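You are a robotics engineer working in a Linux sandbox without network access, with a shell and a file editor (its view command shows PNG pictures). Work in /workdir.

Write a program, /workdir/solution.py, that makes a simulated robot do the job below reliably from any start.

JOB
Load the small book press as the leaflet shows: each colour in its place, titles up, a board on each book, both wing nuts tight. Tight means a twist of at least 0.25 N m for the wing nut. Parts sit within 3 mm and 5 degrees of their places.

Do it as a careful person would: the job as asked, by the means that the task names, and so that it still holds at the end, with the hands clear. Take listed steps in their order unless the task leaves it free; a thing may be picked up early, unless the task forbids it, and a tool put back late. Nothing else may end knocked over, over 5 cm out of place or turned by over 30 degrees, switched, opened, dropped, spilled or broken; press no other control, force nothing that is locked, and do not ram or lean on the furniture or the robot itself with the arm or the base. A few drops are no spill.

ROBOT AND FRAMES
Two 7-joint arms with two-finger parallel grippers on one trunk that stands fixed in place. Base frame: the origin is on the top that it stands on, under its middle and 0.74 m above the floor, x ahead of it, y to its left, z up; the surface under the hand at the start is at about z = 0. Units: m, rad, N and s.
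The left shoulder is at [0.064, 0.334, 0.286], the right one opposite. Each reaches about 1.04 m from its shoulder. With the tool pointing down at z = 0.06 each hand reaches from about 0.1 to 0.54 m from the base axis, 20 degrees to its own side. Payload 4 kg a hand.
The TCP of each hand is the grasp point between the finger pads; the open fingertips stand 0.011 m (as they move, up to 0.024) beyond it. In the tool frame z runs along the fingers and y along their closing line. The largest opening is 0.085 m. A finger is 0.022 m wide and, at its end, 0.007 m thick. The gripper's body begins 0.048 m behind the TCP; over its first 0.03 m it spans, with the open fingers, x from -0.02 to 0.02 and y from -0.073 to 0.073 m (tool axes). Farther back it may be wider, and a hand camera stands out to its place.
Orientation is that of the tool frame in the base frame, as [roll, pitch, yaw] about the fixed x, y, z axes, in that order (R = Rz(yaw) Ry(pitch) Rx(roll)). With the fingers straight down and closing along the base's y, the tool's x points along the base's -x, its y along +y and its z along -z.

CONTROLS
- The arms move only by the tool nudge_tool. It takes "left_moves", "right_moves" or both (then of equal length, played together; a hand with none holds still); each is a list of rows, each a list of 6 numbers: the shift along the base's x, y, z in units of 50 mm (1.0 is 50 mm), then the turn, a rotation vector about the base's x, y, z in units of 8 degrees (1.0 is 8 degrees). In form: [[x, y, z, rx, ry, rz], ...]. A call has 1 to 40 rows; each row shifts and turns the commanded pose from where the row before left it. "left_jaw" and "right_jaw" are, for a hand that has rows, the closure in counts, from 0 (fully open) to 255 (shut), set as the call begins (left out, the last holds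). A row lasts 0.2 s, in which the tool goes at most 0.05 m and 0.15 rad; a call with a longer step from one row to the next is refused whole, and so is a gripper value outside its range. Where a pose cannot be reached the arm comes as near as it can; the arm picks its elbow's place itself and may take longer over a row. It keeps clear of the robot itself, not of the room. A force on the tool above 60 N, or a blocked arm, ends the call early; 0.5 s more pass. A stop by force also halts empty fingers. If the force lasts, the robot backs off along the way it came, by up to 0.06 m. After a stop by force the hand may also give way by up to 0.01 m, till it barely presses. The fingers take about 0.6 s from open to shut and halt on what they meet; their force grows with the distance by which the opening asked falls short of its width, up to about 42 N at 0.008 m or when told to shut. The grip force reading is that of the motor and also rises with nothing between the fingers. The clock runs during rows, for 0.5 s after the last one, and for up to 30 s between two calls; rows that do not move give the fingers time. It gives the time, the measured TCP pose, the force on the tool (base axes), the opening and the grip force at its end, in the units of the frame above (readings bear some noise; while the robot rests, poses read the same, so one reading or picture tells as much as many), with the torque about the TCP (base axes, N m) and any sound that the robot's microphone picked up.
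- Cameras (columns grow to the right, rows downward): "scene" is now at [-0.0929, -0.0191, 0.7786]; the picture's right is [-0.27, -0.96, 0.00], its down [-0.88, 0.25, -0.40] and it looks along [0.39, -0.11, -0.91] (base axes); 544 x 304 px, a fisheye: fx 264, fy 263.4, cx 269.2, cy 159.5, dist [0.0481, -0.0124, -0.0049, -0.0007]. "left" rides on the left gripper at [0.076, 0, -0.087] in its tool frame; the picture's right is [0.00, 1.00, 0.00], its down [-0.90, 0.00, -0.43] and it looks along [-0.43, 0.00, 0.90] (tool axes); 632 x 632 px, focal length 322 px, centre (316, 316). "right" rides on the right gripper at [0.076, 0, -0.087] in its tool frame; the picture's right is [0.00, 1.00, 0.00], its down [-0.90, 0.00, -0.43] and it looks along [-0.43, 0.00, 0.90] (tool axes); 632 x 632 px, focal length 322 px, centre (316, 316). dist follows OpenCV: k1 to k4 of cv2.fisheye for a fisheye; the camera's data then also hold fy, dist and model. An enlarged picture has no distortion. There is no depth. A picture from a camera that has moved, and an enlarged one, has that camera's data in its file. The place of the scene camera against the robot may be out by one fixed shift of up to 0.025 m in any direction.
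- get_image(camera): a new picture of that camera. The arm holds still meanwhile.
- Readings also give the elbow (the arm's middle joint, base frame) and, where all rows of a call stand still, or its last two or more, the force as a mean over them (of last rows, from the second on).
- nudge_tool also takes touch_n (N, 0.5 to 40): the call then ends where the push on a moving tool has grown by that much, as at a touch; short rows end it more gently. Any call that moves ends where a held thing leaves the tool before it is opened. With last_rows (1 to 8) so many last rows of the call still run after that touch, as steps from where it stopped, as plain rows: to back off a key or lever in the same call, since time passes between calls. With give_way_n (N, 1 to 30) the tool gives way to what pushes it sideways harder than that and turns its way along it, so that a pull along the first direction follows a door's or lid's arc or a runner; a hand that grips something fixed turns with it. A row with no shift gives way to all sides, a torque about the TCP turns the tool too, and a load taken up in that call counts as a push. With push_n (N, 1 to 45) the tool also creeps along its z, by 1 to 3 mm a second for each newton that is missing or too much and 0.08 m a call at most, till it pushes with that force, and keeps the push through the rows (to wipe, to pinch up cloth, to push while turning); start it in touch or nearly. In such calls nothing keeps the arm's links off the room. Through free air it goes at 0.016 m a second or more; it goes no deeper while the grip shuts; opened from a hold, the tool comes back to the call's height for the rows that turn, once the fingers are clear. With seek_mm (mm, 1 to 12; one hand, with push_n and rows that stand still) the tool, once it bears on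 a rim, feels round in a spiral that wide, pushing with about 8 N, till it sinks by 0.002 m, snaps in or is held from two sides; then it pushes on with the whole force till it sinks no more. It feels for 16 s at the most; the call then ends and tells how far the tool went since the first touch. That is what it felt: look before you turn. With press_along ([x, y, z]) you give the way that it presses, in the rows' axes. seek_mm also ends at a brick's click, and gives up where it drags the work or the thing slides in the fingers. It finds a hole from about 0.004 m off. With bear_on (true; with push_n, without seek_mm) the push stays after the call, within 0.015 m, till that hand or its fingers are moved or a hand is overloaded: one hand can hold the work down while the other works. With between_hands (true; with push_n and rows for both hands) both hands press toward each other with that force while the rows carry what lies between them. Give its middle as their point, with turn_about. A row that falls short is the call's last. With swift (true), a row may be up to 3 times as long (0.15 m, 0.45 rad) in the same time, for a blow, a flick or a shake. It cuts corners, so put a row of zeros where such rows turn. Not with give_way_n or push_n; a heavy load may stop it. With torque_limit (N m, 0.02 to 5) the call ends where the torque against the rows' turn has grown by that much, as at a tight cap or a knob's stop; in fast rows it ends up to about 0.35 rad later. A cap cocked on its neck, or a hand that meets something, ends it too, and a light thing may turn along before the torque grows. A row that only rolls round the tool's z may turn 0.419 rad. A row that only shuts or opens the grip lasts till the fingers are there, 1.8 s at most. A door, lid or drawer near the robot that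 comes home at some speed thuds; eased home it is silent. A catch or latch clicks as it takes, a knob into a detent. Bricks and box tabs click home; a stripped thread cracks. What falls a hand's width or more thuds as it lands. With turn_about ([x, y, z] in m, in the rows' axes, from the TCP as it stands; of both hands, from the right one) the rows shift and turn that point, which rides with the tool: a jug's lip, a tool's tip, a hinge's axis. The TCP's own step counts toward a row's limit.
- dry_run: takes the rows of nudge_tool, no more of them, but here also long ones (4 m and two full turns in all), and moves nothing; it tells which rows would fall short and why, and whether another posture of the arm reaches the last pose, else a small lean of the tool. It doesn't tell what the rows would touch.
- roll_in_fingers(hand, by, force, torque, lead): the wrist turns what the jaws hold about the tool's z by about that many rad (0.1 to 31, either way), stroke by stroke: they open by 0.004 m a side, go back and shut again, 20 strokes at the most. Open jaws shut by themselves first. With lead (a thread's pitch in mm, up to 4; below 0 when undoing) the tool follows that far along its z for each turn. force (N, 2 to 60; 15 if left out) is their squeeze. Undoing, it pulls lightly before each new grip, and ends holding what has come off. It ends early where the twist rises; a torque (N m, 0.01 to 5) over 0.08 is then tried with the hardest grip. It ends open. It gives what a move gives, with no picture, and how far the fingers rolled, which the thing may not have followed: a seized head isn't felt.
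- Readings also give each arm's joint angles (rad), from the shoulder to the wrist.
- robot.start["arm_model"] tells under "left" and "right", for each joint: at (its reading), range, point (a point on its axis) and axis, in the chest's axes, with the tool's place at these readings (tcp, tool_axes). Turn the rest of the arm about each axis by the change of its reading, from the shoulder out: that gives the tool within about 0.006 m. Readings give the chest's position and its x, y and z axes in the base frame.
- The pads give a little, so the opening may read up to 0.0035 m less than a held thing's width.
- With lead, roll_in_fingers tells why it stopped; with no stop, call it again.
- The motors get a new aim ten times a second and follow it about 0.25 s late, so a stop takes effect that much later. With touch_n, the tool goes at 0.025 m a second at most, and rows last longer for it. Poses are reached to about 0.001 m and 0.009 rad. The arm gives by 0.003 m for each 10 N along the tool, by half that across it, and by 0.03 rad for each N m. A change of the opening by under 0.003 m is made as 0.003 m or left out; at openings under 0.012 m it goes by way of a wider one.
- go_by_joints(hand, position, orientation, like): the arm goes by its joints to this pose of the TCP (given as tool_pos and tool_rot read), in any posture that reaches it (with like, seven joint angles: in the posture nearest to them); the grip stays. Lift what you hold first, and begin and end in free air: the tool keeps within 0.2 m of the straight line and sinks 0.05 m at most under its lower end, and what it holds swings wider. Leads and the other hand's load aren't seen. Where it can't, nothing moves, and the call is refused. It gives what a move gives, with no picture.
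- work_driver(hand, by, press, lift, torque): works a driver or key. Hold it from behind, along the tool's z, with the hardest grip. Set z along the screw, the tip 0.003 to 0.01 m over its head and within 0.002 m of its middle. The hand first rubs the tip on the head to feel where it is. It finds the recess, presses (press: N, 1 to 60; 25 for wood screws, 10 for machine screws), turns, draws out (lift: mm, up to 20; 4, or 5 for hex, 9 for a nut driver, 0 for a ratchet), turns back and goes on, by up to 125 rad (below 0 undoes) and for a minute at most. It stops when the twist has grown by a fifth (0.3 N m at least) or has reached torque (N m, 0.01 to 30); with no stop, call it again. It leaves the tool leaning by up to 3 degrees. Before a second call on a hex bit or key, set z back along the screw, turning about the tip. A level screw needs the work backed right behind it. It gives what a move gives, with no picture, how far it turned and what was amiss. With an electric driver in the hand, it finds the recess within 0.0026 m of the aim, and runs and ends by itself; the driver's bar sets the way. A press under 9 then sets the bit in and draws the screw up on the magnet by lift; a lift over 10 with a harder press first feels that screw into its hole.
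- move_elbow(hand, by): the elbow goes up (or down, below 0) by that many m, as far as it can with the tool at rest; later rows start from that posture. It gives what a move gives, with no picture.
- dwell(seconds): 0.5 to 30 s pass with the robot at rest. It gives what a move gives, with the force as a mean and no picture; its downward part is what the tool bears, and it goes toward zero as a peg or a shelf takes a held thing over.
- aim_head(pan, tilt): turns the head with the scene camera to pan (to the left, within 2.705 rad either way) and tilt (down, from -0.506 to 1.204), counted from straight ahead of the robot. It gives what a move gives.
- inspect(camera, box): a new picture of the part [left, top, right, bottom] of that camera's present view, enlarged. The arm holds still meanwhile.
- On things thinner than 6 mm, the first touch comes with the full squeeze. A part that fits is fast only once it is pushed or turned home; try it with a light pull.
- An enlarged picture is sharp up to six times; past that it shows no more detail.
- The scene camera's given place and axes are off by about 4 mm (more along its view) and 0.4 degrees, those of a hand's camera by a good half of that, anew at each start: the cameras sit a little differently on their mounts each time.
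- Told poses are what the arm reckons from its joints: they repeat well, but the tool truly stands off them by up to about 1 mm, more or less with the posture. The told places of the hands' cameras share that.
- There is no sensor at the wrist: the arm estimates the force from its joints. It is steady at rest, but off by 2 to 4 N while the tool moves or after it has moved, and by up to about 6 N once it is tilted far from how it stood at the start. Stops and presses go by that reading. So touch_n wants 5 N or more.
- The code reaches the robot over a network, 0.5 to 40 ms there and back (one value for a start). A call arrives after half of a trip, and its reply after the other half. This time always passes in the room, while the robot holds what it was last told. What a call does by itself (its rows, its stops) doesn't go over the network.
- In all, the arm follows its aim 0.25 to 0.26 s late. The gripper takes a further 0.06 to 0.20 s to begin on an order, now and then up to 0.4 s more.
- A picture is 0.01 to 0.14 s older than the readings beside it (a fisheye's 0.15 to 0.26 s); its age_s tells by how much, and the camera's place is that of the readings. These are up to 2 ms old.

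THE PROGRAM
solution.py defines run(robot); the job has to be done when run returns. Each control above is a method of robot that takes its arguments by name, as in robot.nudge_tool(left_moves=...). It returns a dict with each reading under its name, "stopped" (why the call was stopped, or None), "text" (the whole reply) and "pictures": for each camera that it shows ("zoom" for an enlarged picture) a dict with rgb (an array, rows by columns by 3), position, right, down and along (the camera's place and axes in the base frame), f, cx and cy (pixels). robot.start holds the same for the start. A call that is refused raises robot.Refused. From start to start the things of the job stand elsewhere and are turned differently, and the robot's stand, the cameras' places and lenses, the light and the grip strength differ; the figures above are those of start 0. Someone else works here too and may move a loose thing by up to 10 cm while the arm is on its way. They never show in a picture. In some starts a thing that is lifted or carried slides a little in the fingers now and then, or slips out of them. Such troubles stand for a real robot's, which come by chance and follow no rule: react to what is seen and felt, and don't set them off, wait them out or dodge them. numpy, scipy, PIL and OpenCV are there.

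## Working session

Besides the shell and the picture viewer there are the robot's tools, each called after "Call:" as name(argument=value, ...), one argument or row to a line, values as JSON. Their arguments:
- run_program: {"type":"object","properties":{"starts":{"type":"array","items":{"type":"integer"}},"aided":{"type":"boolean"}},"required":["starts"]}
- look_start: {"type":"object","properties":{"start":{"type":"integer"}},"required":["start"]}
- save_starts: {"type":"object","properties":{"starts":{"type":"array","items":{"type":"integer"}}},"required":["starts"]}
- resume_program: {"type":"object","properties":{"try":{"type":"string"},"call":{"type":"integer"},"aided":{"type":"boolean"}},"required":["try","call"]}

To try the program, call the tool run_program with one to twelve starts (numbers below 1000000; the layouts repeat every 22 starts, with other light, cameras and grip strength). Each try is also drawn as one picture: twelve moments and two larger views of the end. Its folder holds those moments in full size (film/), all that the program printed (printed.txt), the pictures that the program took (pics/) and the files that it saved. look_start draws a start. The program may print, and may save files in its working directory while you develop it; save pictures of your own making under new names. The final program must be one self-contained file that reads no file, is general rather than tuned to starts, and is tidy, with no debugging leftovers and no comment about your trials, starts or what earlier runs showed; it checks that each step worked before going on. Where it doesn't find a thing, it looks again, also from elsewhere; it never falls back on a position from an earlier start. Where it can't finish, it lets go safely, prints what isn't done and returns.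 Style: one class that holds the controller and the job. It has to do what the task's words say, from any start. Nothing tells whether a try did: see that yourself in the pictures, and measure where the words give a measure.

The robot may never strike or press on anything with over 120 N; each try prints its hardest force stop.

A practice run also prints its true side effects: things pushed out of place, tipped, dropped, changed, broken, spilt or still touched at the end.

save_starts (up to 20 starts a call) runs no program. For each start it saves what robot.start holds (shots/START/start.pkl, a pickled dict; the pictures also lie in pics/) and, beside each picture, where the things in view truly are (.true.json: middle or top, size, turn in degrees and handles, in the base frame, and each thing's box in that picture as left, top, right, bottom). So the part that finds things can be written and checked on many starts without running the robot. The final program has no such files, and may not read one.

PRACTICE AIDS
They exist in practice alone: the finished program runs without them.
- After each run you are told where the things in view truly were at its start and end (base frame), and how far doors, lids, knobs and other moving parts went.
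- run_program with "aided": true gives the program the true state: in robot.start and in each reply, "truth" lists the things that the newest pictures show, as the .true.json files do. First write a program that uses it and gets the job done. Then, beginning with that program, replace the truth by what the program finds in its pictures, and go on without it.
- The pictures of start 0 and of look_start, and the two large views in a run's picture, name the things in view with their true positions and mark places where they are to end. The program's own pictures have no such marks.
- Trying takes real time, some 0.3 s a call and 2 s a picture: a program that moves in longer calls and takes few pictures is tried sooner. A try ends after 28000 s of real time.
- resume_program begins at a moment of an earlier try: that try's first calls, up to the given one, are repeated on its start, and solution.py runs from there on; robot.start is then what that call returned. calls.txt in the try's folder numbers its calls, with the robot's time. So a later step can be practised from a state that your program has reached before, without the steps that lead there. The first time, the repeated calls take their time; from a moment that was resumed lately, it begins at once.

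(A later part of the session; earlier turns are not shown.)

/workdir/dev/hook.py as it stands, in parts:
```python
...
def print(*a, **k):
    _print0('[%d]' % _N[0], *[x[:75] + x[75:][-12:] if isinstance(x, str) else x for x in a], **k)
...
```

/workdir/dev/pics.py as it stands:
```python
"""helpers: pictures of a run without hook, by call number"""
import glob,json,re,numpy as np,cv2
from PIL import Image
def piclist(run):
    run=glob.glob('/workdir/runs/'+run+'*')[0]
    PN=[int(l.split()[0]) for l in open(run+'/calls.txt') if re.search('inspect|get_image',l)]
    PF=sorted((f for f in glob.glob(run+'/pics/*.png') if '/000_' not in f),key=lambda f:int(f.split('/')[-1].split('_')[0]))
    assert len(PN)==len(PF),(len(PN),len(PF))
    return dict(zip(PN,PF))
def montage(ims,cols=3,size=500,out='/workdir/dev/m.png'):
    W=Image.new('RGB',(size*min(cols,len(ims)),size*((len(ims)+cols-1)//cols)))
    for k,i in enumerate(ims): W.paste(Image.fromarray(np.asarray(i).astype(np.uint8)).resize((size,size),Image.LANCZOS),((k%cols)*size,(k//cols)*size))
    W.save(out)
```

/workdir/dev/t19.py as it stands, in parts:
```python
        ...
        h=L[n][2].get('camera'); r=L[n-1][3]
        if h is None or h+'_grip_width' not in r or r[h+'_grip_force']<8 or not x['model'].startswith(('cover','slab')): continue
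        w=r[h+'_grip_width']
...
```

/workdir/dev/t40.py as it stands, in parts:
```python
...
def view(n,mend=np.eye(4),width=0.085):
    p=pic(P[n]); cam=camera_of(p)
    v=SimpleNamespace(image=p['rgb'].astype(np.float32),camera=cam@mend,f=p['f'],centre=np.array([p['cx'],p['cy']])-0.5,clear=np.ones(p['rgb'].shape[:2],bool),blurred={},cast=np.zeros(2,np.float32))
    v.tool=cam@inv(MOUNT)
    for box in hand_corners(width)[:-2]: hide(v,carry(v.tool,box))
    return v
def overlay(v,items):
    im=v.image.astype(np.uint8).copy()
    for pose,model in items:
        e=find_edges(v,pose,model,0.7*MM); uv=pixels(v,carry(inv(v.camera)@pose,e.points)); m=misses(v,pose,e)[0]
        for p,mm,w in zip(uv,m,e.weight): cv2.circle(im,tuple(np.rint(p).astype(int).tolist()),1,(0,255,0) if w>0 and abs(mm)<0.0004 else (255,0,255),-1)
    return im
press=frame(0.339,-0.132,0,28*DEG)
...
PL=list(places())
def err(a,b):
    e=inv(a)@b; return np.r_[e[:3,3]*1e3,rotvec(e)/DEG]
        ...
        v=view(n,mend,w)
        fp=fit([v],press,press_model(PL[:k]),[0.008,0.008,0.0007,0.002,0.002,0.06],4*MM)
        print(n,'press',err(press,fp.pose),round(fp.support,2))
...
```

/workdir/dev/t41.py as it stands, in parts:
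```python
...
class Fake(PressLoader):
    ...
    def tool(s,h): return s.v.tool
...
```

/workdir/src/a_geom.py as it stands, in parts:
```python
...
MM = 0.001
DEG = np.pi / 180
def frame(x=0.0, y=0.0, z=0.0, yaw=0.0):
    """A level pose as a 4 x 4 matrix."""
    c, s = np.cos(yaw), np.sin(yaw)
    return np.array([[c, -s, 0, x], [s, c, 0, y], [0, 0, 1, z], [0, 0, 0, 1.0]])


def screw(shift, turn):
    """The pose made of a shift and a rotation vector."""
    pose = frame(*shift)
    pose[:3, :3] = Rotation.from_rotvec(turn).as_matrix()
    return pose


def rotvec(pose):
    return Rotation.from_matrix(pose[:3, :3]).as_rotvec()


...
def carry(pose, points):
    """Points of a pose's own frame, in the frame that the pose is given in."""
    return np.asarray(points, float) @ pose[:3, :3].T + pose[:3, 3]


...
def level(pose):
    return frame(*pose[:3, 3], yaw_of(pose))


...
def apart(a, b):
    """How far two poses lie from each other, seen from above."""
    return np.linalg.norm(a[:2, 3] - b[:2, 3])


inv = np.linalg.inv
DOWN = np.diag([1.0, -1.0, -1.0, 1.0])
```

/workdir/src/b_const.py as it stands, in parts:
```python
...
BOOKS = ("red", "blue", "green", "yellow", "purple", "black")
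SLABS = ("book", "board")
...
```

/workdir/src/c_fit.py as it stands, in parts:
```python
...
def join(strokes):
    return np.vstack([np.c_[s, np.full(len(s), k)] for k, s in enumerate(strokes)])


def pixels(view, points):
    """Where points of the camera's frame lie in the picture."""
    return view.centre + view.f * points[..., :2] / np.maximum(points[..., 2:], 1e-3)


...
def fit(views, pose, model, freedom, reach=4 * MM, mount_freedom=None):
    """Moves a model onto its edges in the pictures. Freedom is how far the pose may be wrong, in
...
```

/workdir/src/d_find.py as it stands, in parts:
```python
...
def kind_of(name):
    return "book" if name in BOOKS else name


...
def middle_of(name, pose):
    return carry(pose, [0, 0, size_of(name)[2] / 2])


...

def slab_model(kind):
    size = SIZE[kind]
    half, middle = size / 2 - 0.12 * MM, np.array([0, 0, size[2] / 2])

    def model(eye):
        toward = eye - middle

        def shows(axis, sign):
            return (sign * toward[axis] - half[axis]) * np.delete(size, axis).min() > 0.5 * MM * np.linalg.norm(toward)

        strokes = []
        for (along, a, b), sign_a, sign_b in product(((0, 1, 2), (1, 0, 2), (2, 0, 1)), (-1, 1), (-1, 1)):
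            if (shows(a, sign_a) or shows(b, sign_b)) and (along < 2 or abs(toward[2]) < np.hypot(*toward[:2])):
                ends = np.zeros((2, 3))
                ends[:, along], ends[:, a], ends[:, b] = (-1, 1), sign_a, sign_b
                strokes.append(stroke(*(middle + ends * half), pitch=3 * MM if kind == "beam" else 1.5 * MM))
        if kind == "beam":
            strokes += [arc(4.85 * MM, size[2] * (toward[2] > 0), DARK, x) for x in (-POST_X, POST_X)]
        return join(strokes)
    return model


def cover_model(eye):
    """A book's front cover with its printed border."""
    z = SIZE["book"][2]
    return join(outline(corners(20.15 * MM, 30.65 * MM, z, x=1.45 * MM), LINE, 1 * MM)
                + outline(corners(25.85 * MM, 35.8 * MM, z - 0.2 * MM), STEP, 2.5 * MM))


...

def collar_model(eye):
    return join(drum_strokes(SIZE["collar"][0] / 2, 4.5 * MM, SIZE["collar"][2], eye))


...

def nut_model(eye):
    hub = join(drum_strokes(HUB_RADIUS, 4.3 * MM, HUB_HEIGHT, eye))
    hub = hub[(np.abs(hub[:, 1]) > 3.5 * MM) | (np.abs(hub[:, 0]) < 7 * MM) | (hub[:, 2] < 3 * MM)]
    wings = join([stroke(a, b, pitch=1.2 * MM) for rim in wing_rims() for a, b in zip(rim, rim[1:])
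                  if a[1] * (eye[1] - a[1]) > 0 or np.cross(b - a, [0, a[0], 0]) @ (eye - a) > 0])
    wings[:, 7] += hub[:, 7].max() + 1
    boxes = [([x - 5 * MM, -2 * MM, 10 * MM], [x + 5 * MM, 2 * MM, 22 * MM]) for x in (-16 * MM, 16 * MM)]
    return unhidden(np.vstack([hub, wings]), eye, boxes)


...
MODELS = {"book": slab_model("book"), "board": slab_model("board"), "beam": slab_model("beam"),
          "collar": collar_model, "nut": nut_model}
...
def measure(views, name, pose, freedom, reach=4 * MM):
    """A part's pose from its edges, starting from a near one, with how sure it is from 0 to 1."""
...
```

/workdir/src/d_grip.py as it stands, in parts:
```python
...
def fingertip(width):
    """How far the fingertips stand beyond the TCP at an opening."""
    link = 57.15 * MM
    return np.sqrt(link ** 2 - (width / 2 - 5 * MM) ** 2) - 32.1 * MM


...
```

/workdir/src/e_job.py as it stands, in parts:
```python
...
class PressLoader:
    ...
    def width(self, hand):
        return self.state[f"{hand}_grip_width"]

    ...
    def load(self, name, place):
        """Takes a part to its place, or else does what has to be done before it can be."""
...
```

View /workdir/dev/m.png

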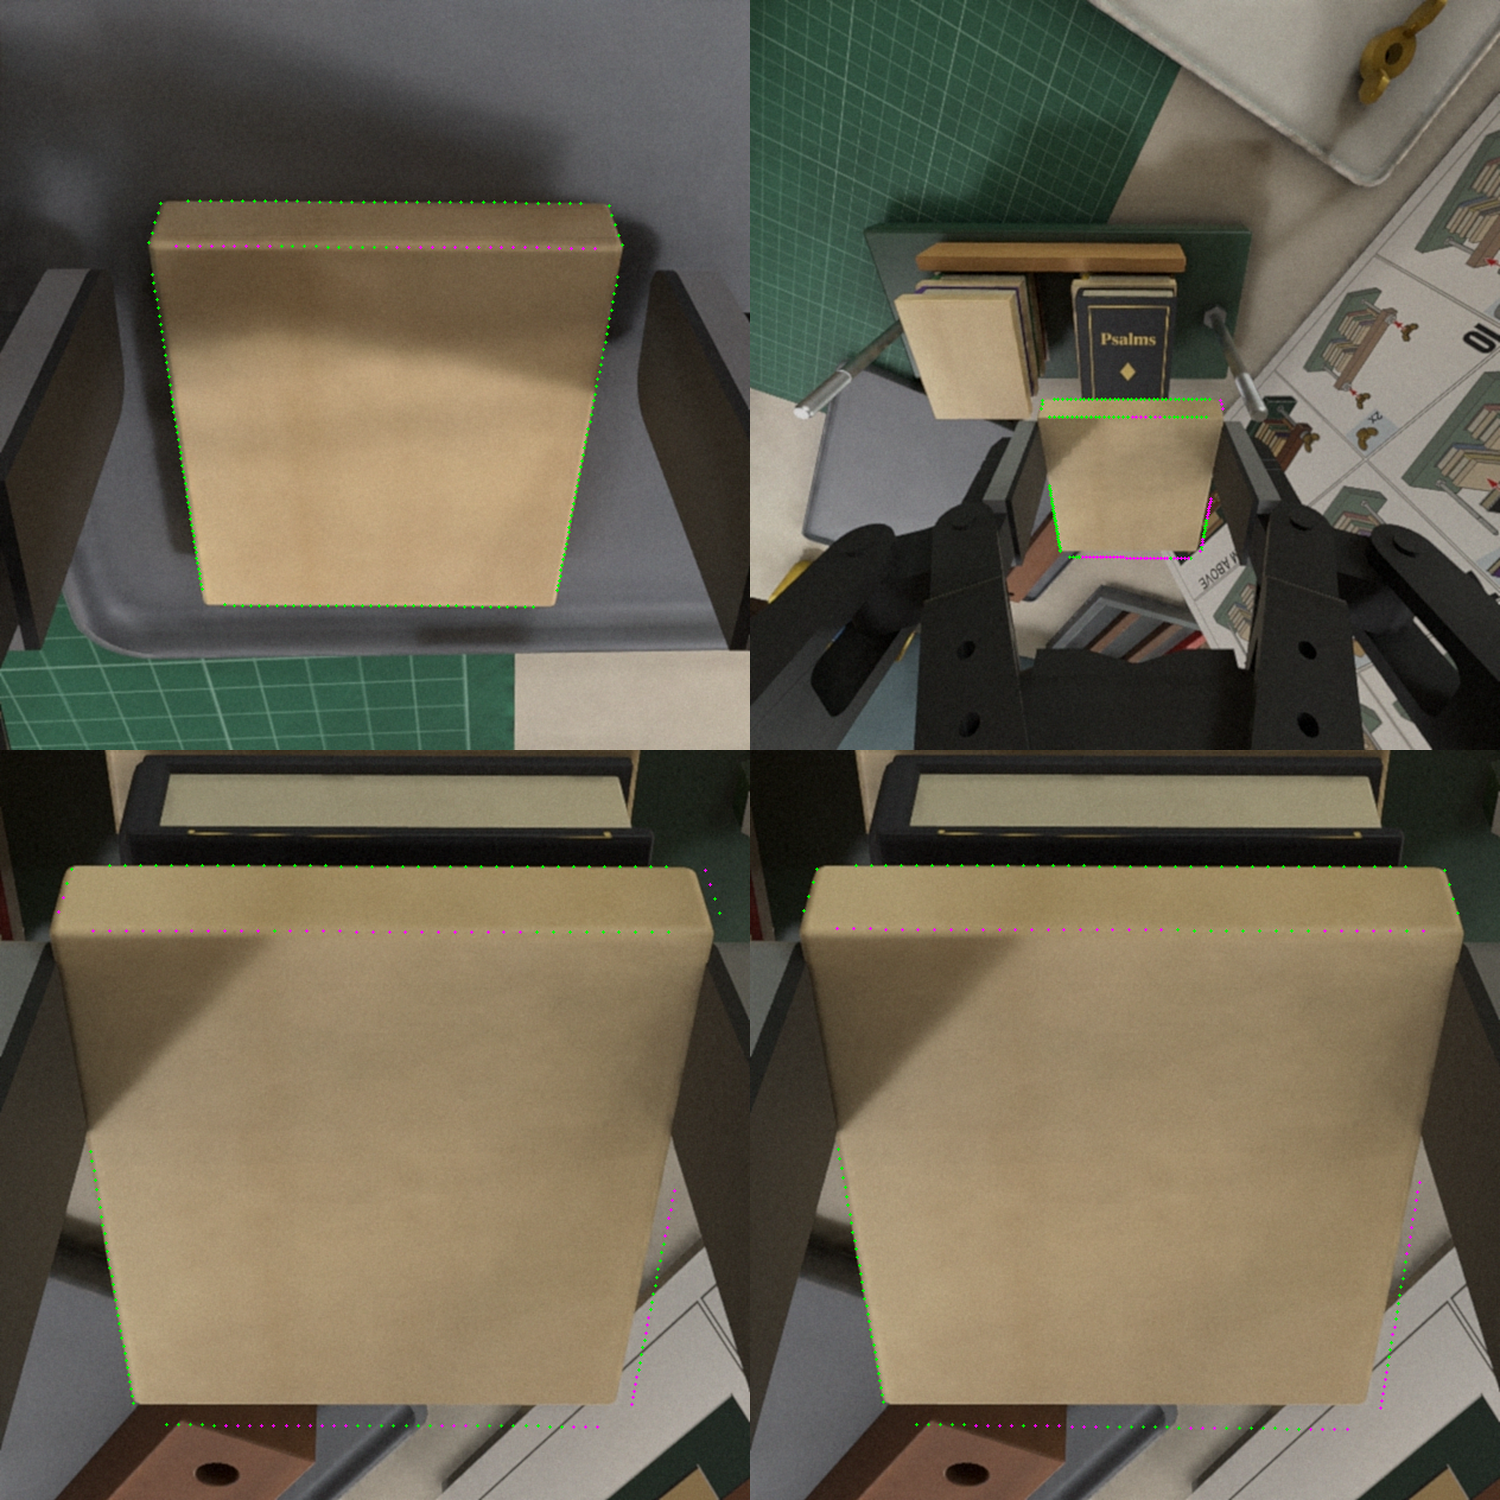

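```bash
cd /workdir && cat > dev/t42.py <<'E'
exec(open('dev/t40.py').read().split("if __name__")[0])
ims=[]
v=view(297,mend,0.066)
g=v.tool@frame(z=fingertip(0.056)+1.8*MM)@DOWN
best=max((measure([v],'board',level(g)@frame(x*MM,0,0,np.pi/2),[0.005,0.005,0.001,0.007,0.007,0.1]) for x in range(-20,21,4)),key=lambda m:m.support)
held=inv(v.tool)@best.pose;held=frame(y=-middle_of('board',held)[1])@held; h0=held
closing=np.abs(held[1,:2]); freedom=np.r_[0.005-0.002*closing,0.002,0.012+0.04*closing,0.03]
for n in (300,303):
    v=view(n,mend,0.055); tool=v.tool; R_=[]
    pivot=frame(z=fingertip(0.055)-3*MM)
    for slide,x,swing in product((0,4),(0,-4,4),(0,-0.06,0.06,-0.12,0.12,-0.25,0.25)):
        s=pivot@screw([x*MM,0,slide*MM],[0,swing,0])@inv(pivot)@h0
        f=fit([v],tool@s,MODELS['board'],freedom); R_.append((f.support,(slide,x,swing),f))
    R_.sort(key=lambda r:-r[0])
    for s,k,f in R_[:8]+[r for r in R_[8:] if r[1][1]==0 and abs(r[1][2])!=0.06]: print(n,round(s,2),k,err(h0,inv(tool)@f.pose),'vs place',err(press@PL[11][1],f.pose)[:5])
    ims.append(overlay(v,[(R_[0][2].pose,MODELS['board'])]))
montage(ims,2,750)
E
python dev/t42.py
```

```text
press [ 339.14 -131.34    0.6 ] 27.460264727969857 1.0 mend [-1.18 -0.32  2.61] [ 0.08 -0.05  0.01]
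300 0.9 (0, 0, 0.06) [-0.26 -0.29 -1.59 -3.05  0.01  0.08] vs place [ 2.02 -0.36 83.16 -0.31  4.88]
300 0.82 (4, 0, 0.06) [ 0.41  2.47 -4.21 -1.68 -0.12  0.24] vs place [ 1.33 -3.11 80.54 -0.5   2.73]
300 0.82 (4, -4, 0.06) [ 0.4   2.47 -4.17 -1.64 -0.11  0.24] vs place [ 1.34 -3.12 80.58 -0.48  2.66]
300 0.81 (4, 0, 0) [ 0.38  2.35 -4.06 -1.66 -0.09  0.25] vs place [ 1.37 -3.   80.69 -0.46  2.69]
300 0.78 (4, -4, 0) [-0.18  1.99 -2.68 -0.3  -0.02  0.26] vs place [ 1.93 -2.64 82.06 -0.34  0.56]
300 0.73 (4, 4, 0) [-0.06 -2.48 -3.32  2.38 -0.    0.22] vs place [ 1.82  1.83 81.43 -0.32 -3.65]
300 0.73 (4, 4, -0.06) [-0.08 -2.58 -3.19  2.4   0.01  0.19] vs place [ 1.83  1.93 81.56 -0.31 -3.69]
300 0.71 (0, 0, 0) [-0.88 -0.13 -0.05 -0.58 -0.03  0.32] vs place [ 2.65 -0.52 84.7  -0.36  0.99]
300 0.67 (4, 0, -0.12) [-0.34 -0.51 -2.13  7.21  0.02  0.12] vs place [  2.09  -0.14  82.62  -0.28 -11.22]
300 0.6 (0, 0, 0.12) [-0.4  -1.61 -1.52 -5.55 -0.02  0.15] vs place [ 2.15  0.96 83.23 -0.35  8.79]
300 0.55 (4, 0, 0.12) [ 1.18  1.71 -6.34 -5.89 -0.11 -0.52] vs place [ 0.56 -2.35 78.41  0.48 -9.3 ]
300 0.46 (4, 0, -0.25) [ 0.36  0.96  0.87 14.27  0.05  0.19] vs place [  1.4   -1.61  85.62  -0.24 -22.25]
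300 0.44 (0, 0, -0.25) [-0.05  1.35  5.97 14.28  0.05  0.15] vs place [  1.83  -2.01  90.71  -0.25 -22.27]
300 0.37 (0, 0, -0.12) [0.55 1.04 2.85 6.87 0.02 0.15] vs place [  1.22  -1.69  87.6   -0.3  -10.7 ]
300 0.35 (0, 0, 0.25) [  0.87  -4.11  -4.64 -13.8   -0.1    0.08] vs place [ 0.88  3.46 80.11 -0.46 21.71]
300 0.31 (4, 0, 0.25) [ -0.47  -0.92  -9.2  -14.18  -0.11   0.01] vs place [  2.2    0.28  75.55   0.48 -22.29]
303 0.85 (0, 0, 0.06) [-0.19  0.1  -1.89 -2.83 -0.13  0.1 ] vs place [-0.33  2.87  7.93  0.26 -1.99]
303 0.84 (0, 4, -0.25) [-0.18 -2.9   5.25 13.2  -0.01  0.08] vs place [-0.33  6.06 14.99  0.09 23.13]
303 0.79 (4, -4, 0) [-0.37  0.77 -2.52 -2.44 -0.17  0.02] vs place [-0.16  2.18  7.32  0.32 -1.38]
303 0.78 (4, -4, 0.06) [-0.37  0.77 -2.52 -2.45 -0.18  0.02] vs place [-0.16  2.18  7.32  0.32 -1.39]
303 0.76 (4, 0, 0) [-0.18 -1.51 -3.08  1.12 -0.11  0.06] vs place [-0.34  4.44  6.7   0.23  4.22]
303 0.75 (4, 4, -0.06) [-0.09 -2.61 -3.1   2.47 -0.06  0.17] vs place [-0.43  5.55  6.65 -0.15 -6.34]
303 0.73 (4, 4, 0) [-0.11 -2.45 -3.25  2.55 -0.1   0.1 ] vs place [-0.41  5.38  6.51  0.21  6.47]
303 0.72 (0, 0, 0) [-0.58  0.96 -1.12  0.05  0.07  0.27] vs place [ 0.06  2.02  8.72  0.06 -2.54]
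303 0.66 (4, 0, -0.25) [ 0.3   0.    0.83 12.36  0.03  0.16] vs place [ -0.82   3.04  10.65  -0.03 -21.82]
303 0.61 (0, 0, 0.12) [-0.13 -1.   -1.63 -4.55 -0.08  0.09] vs place [-0.39  3.98  8.16  0.18 -4.68]
303 0.51 (4, 0, -0.12) [-0.42  0.33 -1.8   7.89  0.04  0.12] vs place [-0.11  2.64  8.02  0.01 14.84]
303 0.51 (0, 0, -0.12) [0.77 1.15 2.27 6.09 0.03 0.17] vs place [ -1.29   1.94  12.11  -0.02 -12.02]
303 0.51 (0, 0, -0.25) [ 0.62  1.52  5.73 14.23  0.04  0.17] vs place [ -1.15   1.66  15.58  -0.02 -24.73]
303 0.37 (4, 0, 0.12) [ 0.72  1.38 -6.31 -6.64 -0.07  0.1 ] vs place [-1.25  1.47  3.55  0.16 -7.96]
303 0.31 (0, 0, 0.25) [  0.68  -3.72  -5.07 -13.68  -0.08   0.11] vs place [ -1.2    6.6    4.65   0.16 -18.98]
303 0.27 (4, 0, 0.25) [ -0.29  -1.34  -8.94 -14.52  -0.09   0.09] vs place [ -0.24   4.11   0.84   0.17 -20.29]
```

View /workdir/dev/m.png

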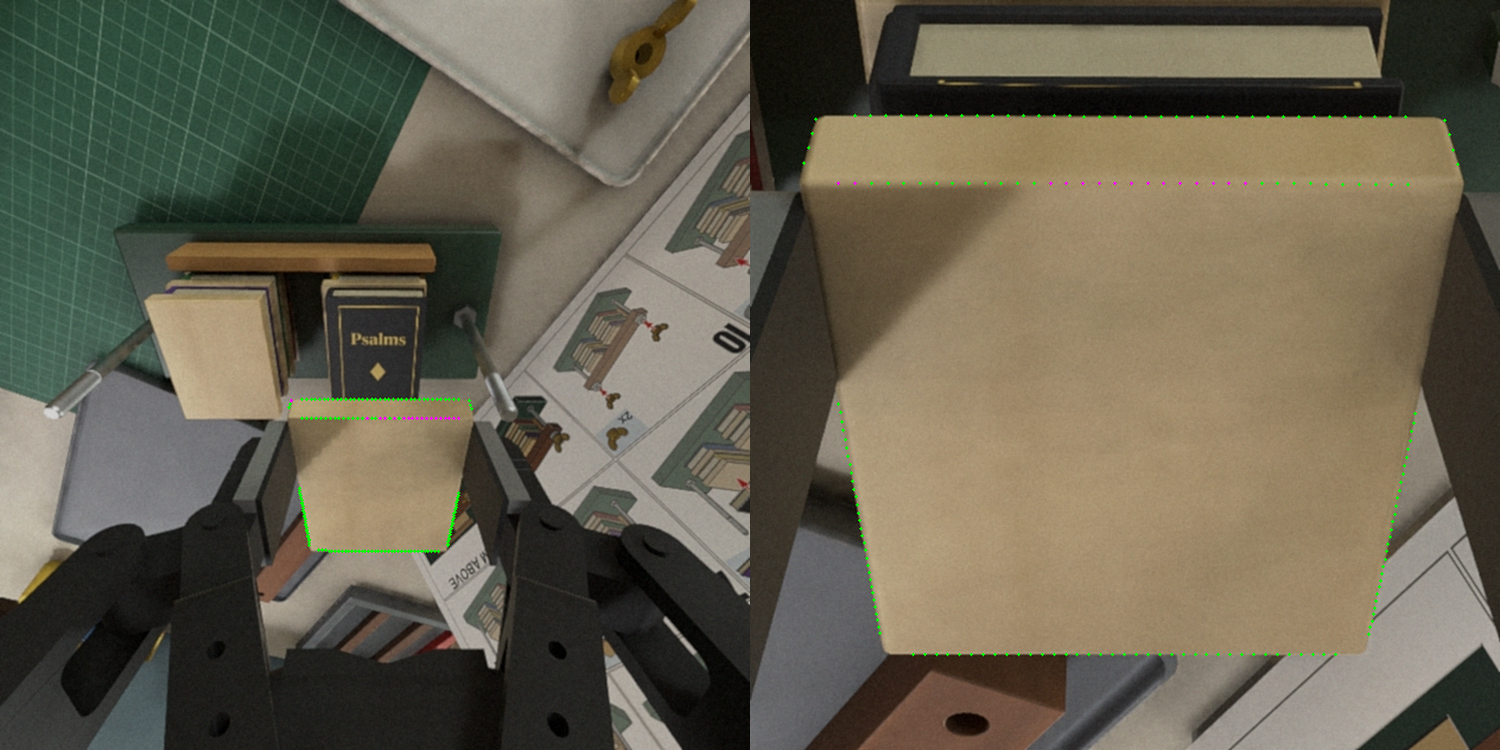

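```bash
cd /workdir && cat dev/replay.py; cat dev/collect.py; ls runs/*/log.pkl | wc -l; nproc; free -g | head -2
```

```text
"""Replays logged replies (with pictures) from a snapshot: the pictures come in their logged order."""
import sys,pickle,glob,numpy as np,cv2
exec(''.join(open(f).read() for f in sorted(glob.glob('/workdir/src/*.py'))))
from PIL import Image
np.set_printoptions(suppress=True,precision=3,linewidth=200)
class Replay(PressLoader):
    def __init__(s,run,n):
        s.dir=glob.glob('/workdir/runs/'+run+'*')[0]; s.D=D=pickle.load(open(s.dir+'/log.pkl','rb'))
        n=max(k for k in D['snap'] if not isinstance(k,tuple) and k<=n)
        vars(s).update(pickle.loads(D['snap'][n])); s.n=n; s.L={e[0]:e for e in D['log']}
        s.PN=[e[0] for e in D['log'] if e[1] in('inspect','get_image')]
        s.PF=sorted((f for f in glob.glob(s.dir+'/pics/*.png') if '/000_' not in f),key=lambda f:int(f.split('/')[-1].split('_')[0]))[-len(s.PN):]
    def view(s,n):
        hand=s.L[n][2]['camera']; pic=dict(next(iter(s.L[n][3]['pictures'].values())))
        pic['rgb']=np.array(Image.open(s.PF[s.PN.index(n)]).convert('RGB'))
        m=n
        while not(isinstance(s.L[m][3],dict) and hand+'_tool_pos' in s.L[m][3]): m-=1
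        s.state=s.L[m][3]
        s.robot=SimpleNamespace(get_image=lambda camera:{'pictures':{hand:pic}})
        return PressLoader.look(s,hand)
    def truth(s,n): return s.L[n][3].get('truth',[])
    def orbit(s,hand,point,points,rolls=(0,0,0)):
        ns=[n for n in s.PN if n>s.n][:len(rolls)]; s.n=ns[-1]; print('orbit',ns)
        return [s.view(n) for n in ns]
def show(p): return '%s %s tilt %.0f yaw %.0f sup %.2f merit %.2f'%(p.name,middle_of(p.name,p.pose),tilt_of(p.pose)/DEG,yaw_of(p.pose)/DEG,p.support,p.merit)
import pickle
class D:
    def __init__(s,robot):
        s.robot=robot; s.state=robot.start; s.log=[]
        s.mount={}
        for h in('left','right'):
            s.mount[h]=inv(s.tool(h))@s.told(robot.start['pictures'][h])
    def told(s,p):
        T=frame(*p['position']); T[:3,:3]=Rotation.from_matrix(np.array([p['right'],p['down'],p['along']]).T).as_matrix(); return T
    def tool(s,h):
        T=frame(*s.state[h+'_tool_pos']); T[:3,:3]=Rotation.from_euler('xyz',s.state[h+'_tool_rot']).as_matrix(); return T
    def az(s,h,T): return np.arctan2(T[1,3]-(0.33 if h=='left' else -0.33),T[0,3]-0.06)
    def go(s,h,T,jaw=None):
        A=s.tool(h); j7=s.state[h+'_joint angles'][6]*(1 if h=='left' else -1)
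        j7*= 1
        cur=-j7+s.az(h,A)
        want=wrap(yaw_of(T)-s.az(h,T))+s.az(h,T)
        turn=wrap(yaw_of(T)-yaw_of(A)); turn+=2*np.pi*np.round((want-cur-turn)/2/np.pi)
        rest=rotvec(T@inv(frame(yaw=turn)@A))
        d=T[:3,3]-A[:3,3]
        n=int(max(1,np.ceil(np.linalg.norm(d)/0.04),np.ceil(abs(turn)/0.14)))
        rows=[];prev=A
        for k in range(1,n+1):
            P=screw([0,0,0],rest*k/n)@frame(yaw=turn*k/n)@A; P[:3,3]=A[:3,3]+d*k/n
            rows.append([float(x) for x in np.r_[(P[:3,3]-prev[:3,3])/0.05,rotvec(P@inv(prev))/(8*DEG)]]); prev=P
        rows.append([0]*6)
        for k in range(0,len(rows),40):
            a={h+'_moves':rows[k:k+40]}
            if jaw is not None: a[h+'_jaw']=jaw
            s.state=s.robot.nudge_tool(**a)
        E=s.tool(h); e=np.linalg.norm(E[:3,3]-T[:3,3])
        s.log.append(('move',h,T,E,s.state[h+'_joint angles'],s.state['stopped']))
        if e>0.004 or s.state['stopped']: print('off',h,round(e,4),s.state['stopped'])
    def pic(s,h,tag,pt=None,half=None):
        if pt is None: r=s.robot.get_image(camera=h); p=r['pictures'][h]
        else:
            q=carry(inv(s.tool(h)@s.mount[h]),pt); u=316+322*q[0]/q[2]; v=316+322*q[1]/q[2]; r=int(min(316,max(53,322*half/q[2])))
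            u=int(np.clip(u,r,632-r)); v=int(np.clip(v,r,632-r))
            r=s.robot.inspect(camera=h,box=[u-r,v-r,u+r,v+r]); p=r['pictures']['zoom']
        s.log.append(('pic',h,tag,p,s.mount[h],r.get('truth')))
def run(robot):
    d=D(robot); th=robot.start['truth']; th=th['things'] if isinstance(th,dict) else th
    def get(n): return [frame(t['centre'][0],t['centre'][1],0,t['yaw']*DEG) for t in th if t['name']==n]
    press=get('small book press')[0]
    for h,y in(('left',0.25),('right',-0.25)):
        d.go(h,frame(0.33,y,0.31,yaw_of(d.tool(h)))@DOWN)
        d.go(h,frame(0.33,y,0.31,0)@DOWN); d.pic(h,'survey')
    px,py=press[:2,3]
    for h,sg in(('left',1),('right',-1)):
        o='right' if h=='left' else 'left'
        d.go(o,frame(0.33,py-sg*0.36,0.27,0)@DOWN)
        az=d.az(h,press)
        for k,(a,z) in enumerate(((-2.1,0.18),(-0.7,0.18),(0.7,0.18),(2.1,0.18),(0,0.3))):
            if k==0: d.go(h,frame(px,py,0.25,az-1)@DOWN)
            d.go(h,frame(px,py,z,az+a)@DOWN); d.pic(h,'cal',[px,py,0.016],0.095)
        d.go(h,frame(px,py,0.2,az)@DOWN); d.pic(h,'press')
        if h=='left':
            d.go(h,frame(0.33,py+0.3,0.2,0)@DOWN)
            b=get('miniature book')
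            for i in (0,3):
                d.go(h,frame(b[i][0,3]-0.025,b[i][1,3],0.09,0)@DOWN); d.pic(h,'book',carry(b[i],[0,0,0.018]),0.06)
            c=get('steel collar')
            p=carry(c[1],[0,0,0.013]); d.go(h,frame(p[0]-0.03,p[1],0.08,0)@DOWN); d.pic(h,'collar',p,0.03); d.pic(h,'small')
            p=carry(c[1],[0.06,0,0.016]); d.go(h,frame(p[0]-0.03,p[1],0.08,0)@DOWN); d.pic(h,'nut',p,0.035)
            d.go(h,frame(0.33,py+0.3,0.2,0)@DOWN)
        else:
            d.go(h,frame(0.33,py-0.3,0.2,0)@DOWN)
            b=get('pressing board')
            for i in (0,4):
                d.go(h,frame(b[i][0,3]-0.025,b[i][1,3],0.09,0)@DOWN); d.pic(h,'board',carry(b[i],[0,0,0.013]),0.06)
            b=get('press beam')[0]
            d.go(h,frame(b[0,3]-0.03,b[1,3],0.11,0)@DOWN); d.pic(h,'beam')
            r=robot.dry_run(right_moves=[[0,0,1,0,0,0],[0,0,0,0,0,20],[12,0,0,0,0,0]]); print({k:v for k,v in r.items() if k!='truth'})
    pickle.dump(d.log,open('data.pkl','wb'))
56
2
               total        used        free      shared  buff/cache   available
Mem:               3           0           3           0           0           3
```

```bash
cd /workdir && cat > dev/mkset.py <<'E'
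import sys,pickle,glob,numpy as np
exec(''.join(open(f).read() for f in sorted(glob.glob('/workdir/src/*.py'))))
OUT=[]
for run in sorted(glob.glob('/workdir/runs/*/log.pkl')):
    run=run[:-8]; tag=run.split('/')[-1]
    if int(tag[:3])<21: continue
    try: D=pickle.load(open(run+'/log.pkl','rb'))
    except Exception as e: print(tag,e); continue
    L={e[0]:e for e in D['log']}
    PN=[e[0] for e in D['log'] if e[1] in('inspect','get_image')]
    PF=sorted((f for f in glob.glob(run+'/pics/*.png') if '/000_' not in f),key=lambda f:int(f.split('/')[-1].split('_')[0]))[-len(PN):]
    if len(PF)!=len(PN): print(tag,'count'); continue
    snaps=sorted(k for k in D['snap'] if not isinstance(k,tuple)); cnt=Counter()
    for n0,n1 in zip(snaps,snaps[1:]+[10**6]):
        if D['snap']['at',n0]!='load': continue
        try: S=pickle.loads(D['snap'][n0])
        except Exception: continue
        name,place=S['todo'][0]
        for n in PN:
            if not n0<n<=n1: continue
            F=[x for x in D['fits'] if x['n']==n]
            if not F: continue
            hand=L[n][2]['camera']; m=n
            while not(isinstance(L[m][3],dict) and hand+'_tool_pos' in L[m][3] and L[m][1]=='nudge_tool'): m-=1
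            st=L[m][3]; w=st[hand+'_grip_width']; tool=frame(*st[hand+'_tool_pos']); tool[:3,:3]=Rotation.from_euler('xyz',st[hand+'_tool_rot']).as_matrix()
            press=S['press'][hand]
            base=dict(run=tag,n=n,name=name,file=PF[PN.index(n)],tool=tool,width=w,press=press,place=place,loaded=S['loaded'])
            part=[x for x in F if x['model'].split('.')[0] in('slab_model','cover_model','collar_model','nut_model')]
            if not part: continue
            view={k:part[0][k] for k in('camera','f','centre','cast','clear')}
            if st[hand+'_grip_force']>8 and F[0] is part[0] and apart(tool,press)<0.2:
                sup=[x['support'] for x in part]; k=int(np.argmax(sup)); k=k if sup[k]>min(sup[0]+0.15,0.92) else 0
                OUT.append(dict(base,kind='hand',view=view,start=part[0]['start'],chosen=part[k]['pose'],support=sup[k])); cnt['hand']+=1
            elif F[0]['model'].startswith('press_model') and kind_of(name) in SLABS and apart(part[0]['start'],press@place)<0.005 and abs(part[0]['start'][2,3]-place[2,3])<0.004:
                k=max(part[1:],key=lambda x:x['support'],default=part[0])
                OUT.append(dict(base,kind='review',view=view,start=part[0]['start'],chosen=k['pose'],support=k['support'])); cnt['review']+=1
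    print(tag,dict(cnt),end='; ')
pickle.dump(OUT,open('/workdir/dev/set.pkl','wb')); print(len(OUT),Counter((x['kind'],kind_of(x['name'])) for x in OUT))
E
python dev/mkset.py
```

```text
021_start1 {'hand': 29, 'review': 12}; 021_start3 {'hand': 8, 'review': 4}; 021_start4 {'hand': 30, 'review': 12}; 021_start7 {'hand': 29, 'review': 12}; 022_start10 {'hand': 29, 'review': 12}; 022_start3 {'hand': 29, 'review': 12}; 022_start5 {'hand': 27, 'review': 13}; 022_start6 {'hand': 31, 'review': 13}; 022_start9 {'hand': 29, 'review': 12}; 023_start5 {'hand': 4}; 024_start11 {'hand': 20, 'review': 10}; 024_start12 {'hand': 29, 'review': 12}; 024_start13 {'hand': 29, 'review': 12}; 024_start5 {'hand': 29, 'review': 12}; 025_start11 {'hand': 29, 'review': 12}; 025_start14 {'hand': 29, 'review': 12}; 025_start15 {'hand': 29, 'review': 12}; 026_start16 {'hand': 2, 'review': 1}; 026_start17 {'hand': 24, 'review': 12}; 027_start17 {}; 028_start17 count
029_start17 {'hand': 5}; 030_start16 {'hand': 16, 'review': 8}; 031_start18 {'hand': 29, 'review': 12}; 031_start19 {'hand': 29, 'review': 12}; 031_start20 {'hand': 29, 'review': 12}; 031_start21 {'hand': 31, 'review': 13}; 032_start24 {'hand': 29, 'review': 12}; 032_start42 {'hand': 29, 'review': 12}; 032_start44 {'hand': 29, 'review': 12}; 033_start18 {'hand': 5}; 034_start18 {}; 035_start18 {'hand': 1}; 036_start17 {'hand': 7, 'review': 1}; 037_start18 {'hand': 8, 'review': 4}; 038_start45 {'hand': 29, 'review': 12}; 038_start46 {'hand': 29, 'review': 12}; 038_start47 {'hand': 29, 'review': 12}; 038_start48 {'hand': 31, 'review': 13}; 038_start49 {'hand': 30, 'review': 12}; 038_start50 {'hand': 29, 'review': 12}; 038_start51 {'hand': 29, 'review': 12}; 038_start52 {'hand': 29, 'review': 12}; 1339 Counter({('hand', 'book'): 397, ('hand',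 'board'): 388, ('review', 'book'): 198, ('review', 'board'): 194, ('hand', 'nut'): 65, ('hand', 'collar'): 64, ('hand', 'beam'): 33})
```

```bash
cd /workdir && cat > dev/dset.py <<'E'
import sys,pickle,glob,time,numpy as np
sys.path.insert(0,'/workdir/dev')
from PIL import Image,ImageDraw
from pics import montage
exec(''.join(open(f).read() for f in sorted(glob.glob('/workdir/src/*.py'))))
cv2.setNumThreads(1)
np.set_printoptions(suppress=True,precision=1,linewidth=200)
SET=pickle.load(open('/workdir/dev/set.pkl','rb'))
def view_of(c):
    im=np.array(Image.open(c['file']).convert('RGB')).astype(np.float32); v=c['view']
    return SimpleNamespace(image=im,camera=v['camera'],f=v['f'],centre=v['centre'],cast=v['cast'],blurred={},clear=np.unpackbits(v['clear'])[:im.shape[0]*im.shape[1]].reshape(im.shape[:2])>0)
def err(a,b):
    e=inv(a)@b; return np.r_[e[:3,3]*1e3,rotvec(e)/DEG]
def overlay(v,items,txt=''):
    im=v.image.astype(np.uint8).copy(); s=750/len(im); im=cv2.resize(im,None,fx=s,fy=s,interpolation=cv2.INTER_CUBIC); box=[]
    for k,(pose,model) in enumerate(items):
        rows=model(carry(inv(pose),v.camera[:3,3])); uv=(pixels(v,carry(inv(v.camera)@pose,rows[:,:3]))+0.5)*s-0.5; box.append(uv)
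        for p in uv: cv2.circle(im,tuple(np.rint(p*8).astype(int).tolist()),8,[(255,0,255),(0,255,0),(0,255,255)][k],-1,cv2.LINE_AA,3)
    b=np.clip(np.vstack(box),0,750); c=(b.min(0)+b.max(0))/2; h=min(375,int(np.ptp(b,axis=0).max()/2+25)); x,y=np.clip(c,h,750-h).astype(int)
    i=Image.fromarray(im[y-h:y+h,x-h:x+h]).resize((500,500),Image.LANCZOS); ImageDraw.Draw(i).text((3,3),txt,fill=(255,255,0)); return np.array(i)
def model_of(c): return cover_model if c['name'] in BOOKS else MODELS[c['name']]
E
python - <<'E'
exec(open('/workdir/dev/dset.py').read())
np.set_printoptions(precision=2)
for k in sorted(set((x['kind'],kind_of(x['name'])) for x in SET)):
    s=np.array([x['support'] for x in SET if (x['kind'],kind_of(x['name']))==k]); print(k,len(s),np.percentile(s,[0,1,5,10,25,50,75]),(s<0.92).sum())
c=[x for x in SET if x['kind']=='hand' and x['name']=='board'][5]; v=view_of(c); t=time.time()
for _ in range(10): fit([v],c['start'],MODELS['board'],[.003,.005,.002,.05,.012,.03])
print((time.time()-t)/10)
E
```

```text
('hand', 'beam') 33 [0.86 0.86 0.86 0.87 0.89 0.9  0.92] 25
('hand', 'board') 388 [0.65 0.73 0.78 0.79 0.92 0.98 1.  ] 97
('hand', 'book') 397 [0.7  0.77 0.89 0.93 0.95 0.99 1.  ] 27
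('hand', 'collar') 64 [0.62 0.84 1.   1.   1.   1.   1.  ] 1
('hand', 'nut') 65 [0.66 0.73 0.79 0.81 0.87 0.91 0.94] 41
('review', 'board') 194 [0.65 0.65 0.68 0.8  0.86 0.97 1.  ] 70
('review', 'book') 198 [0.67 0.82 0.88 0.91 0.93 0.96 0.99] 26
0.025852298736572264
```

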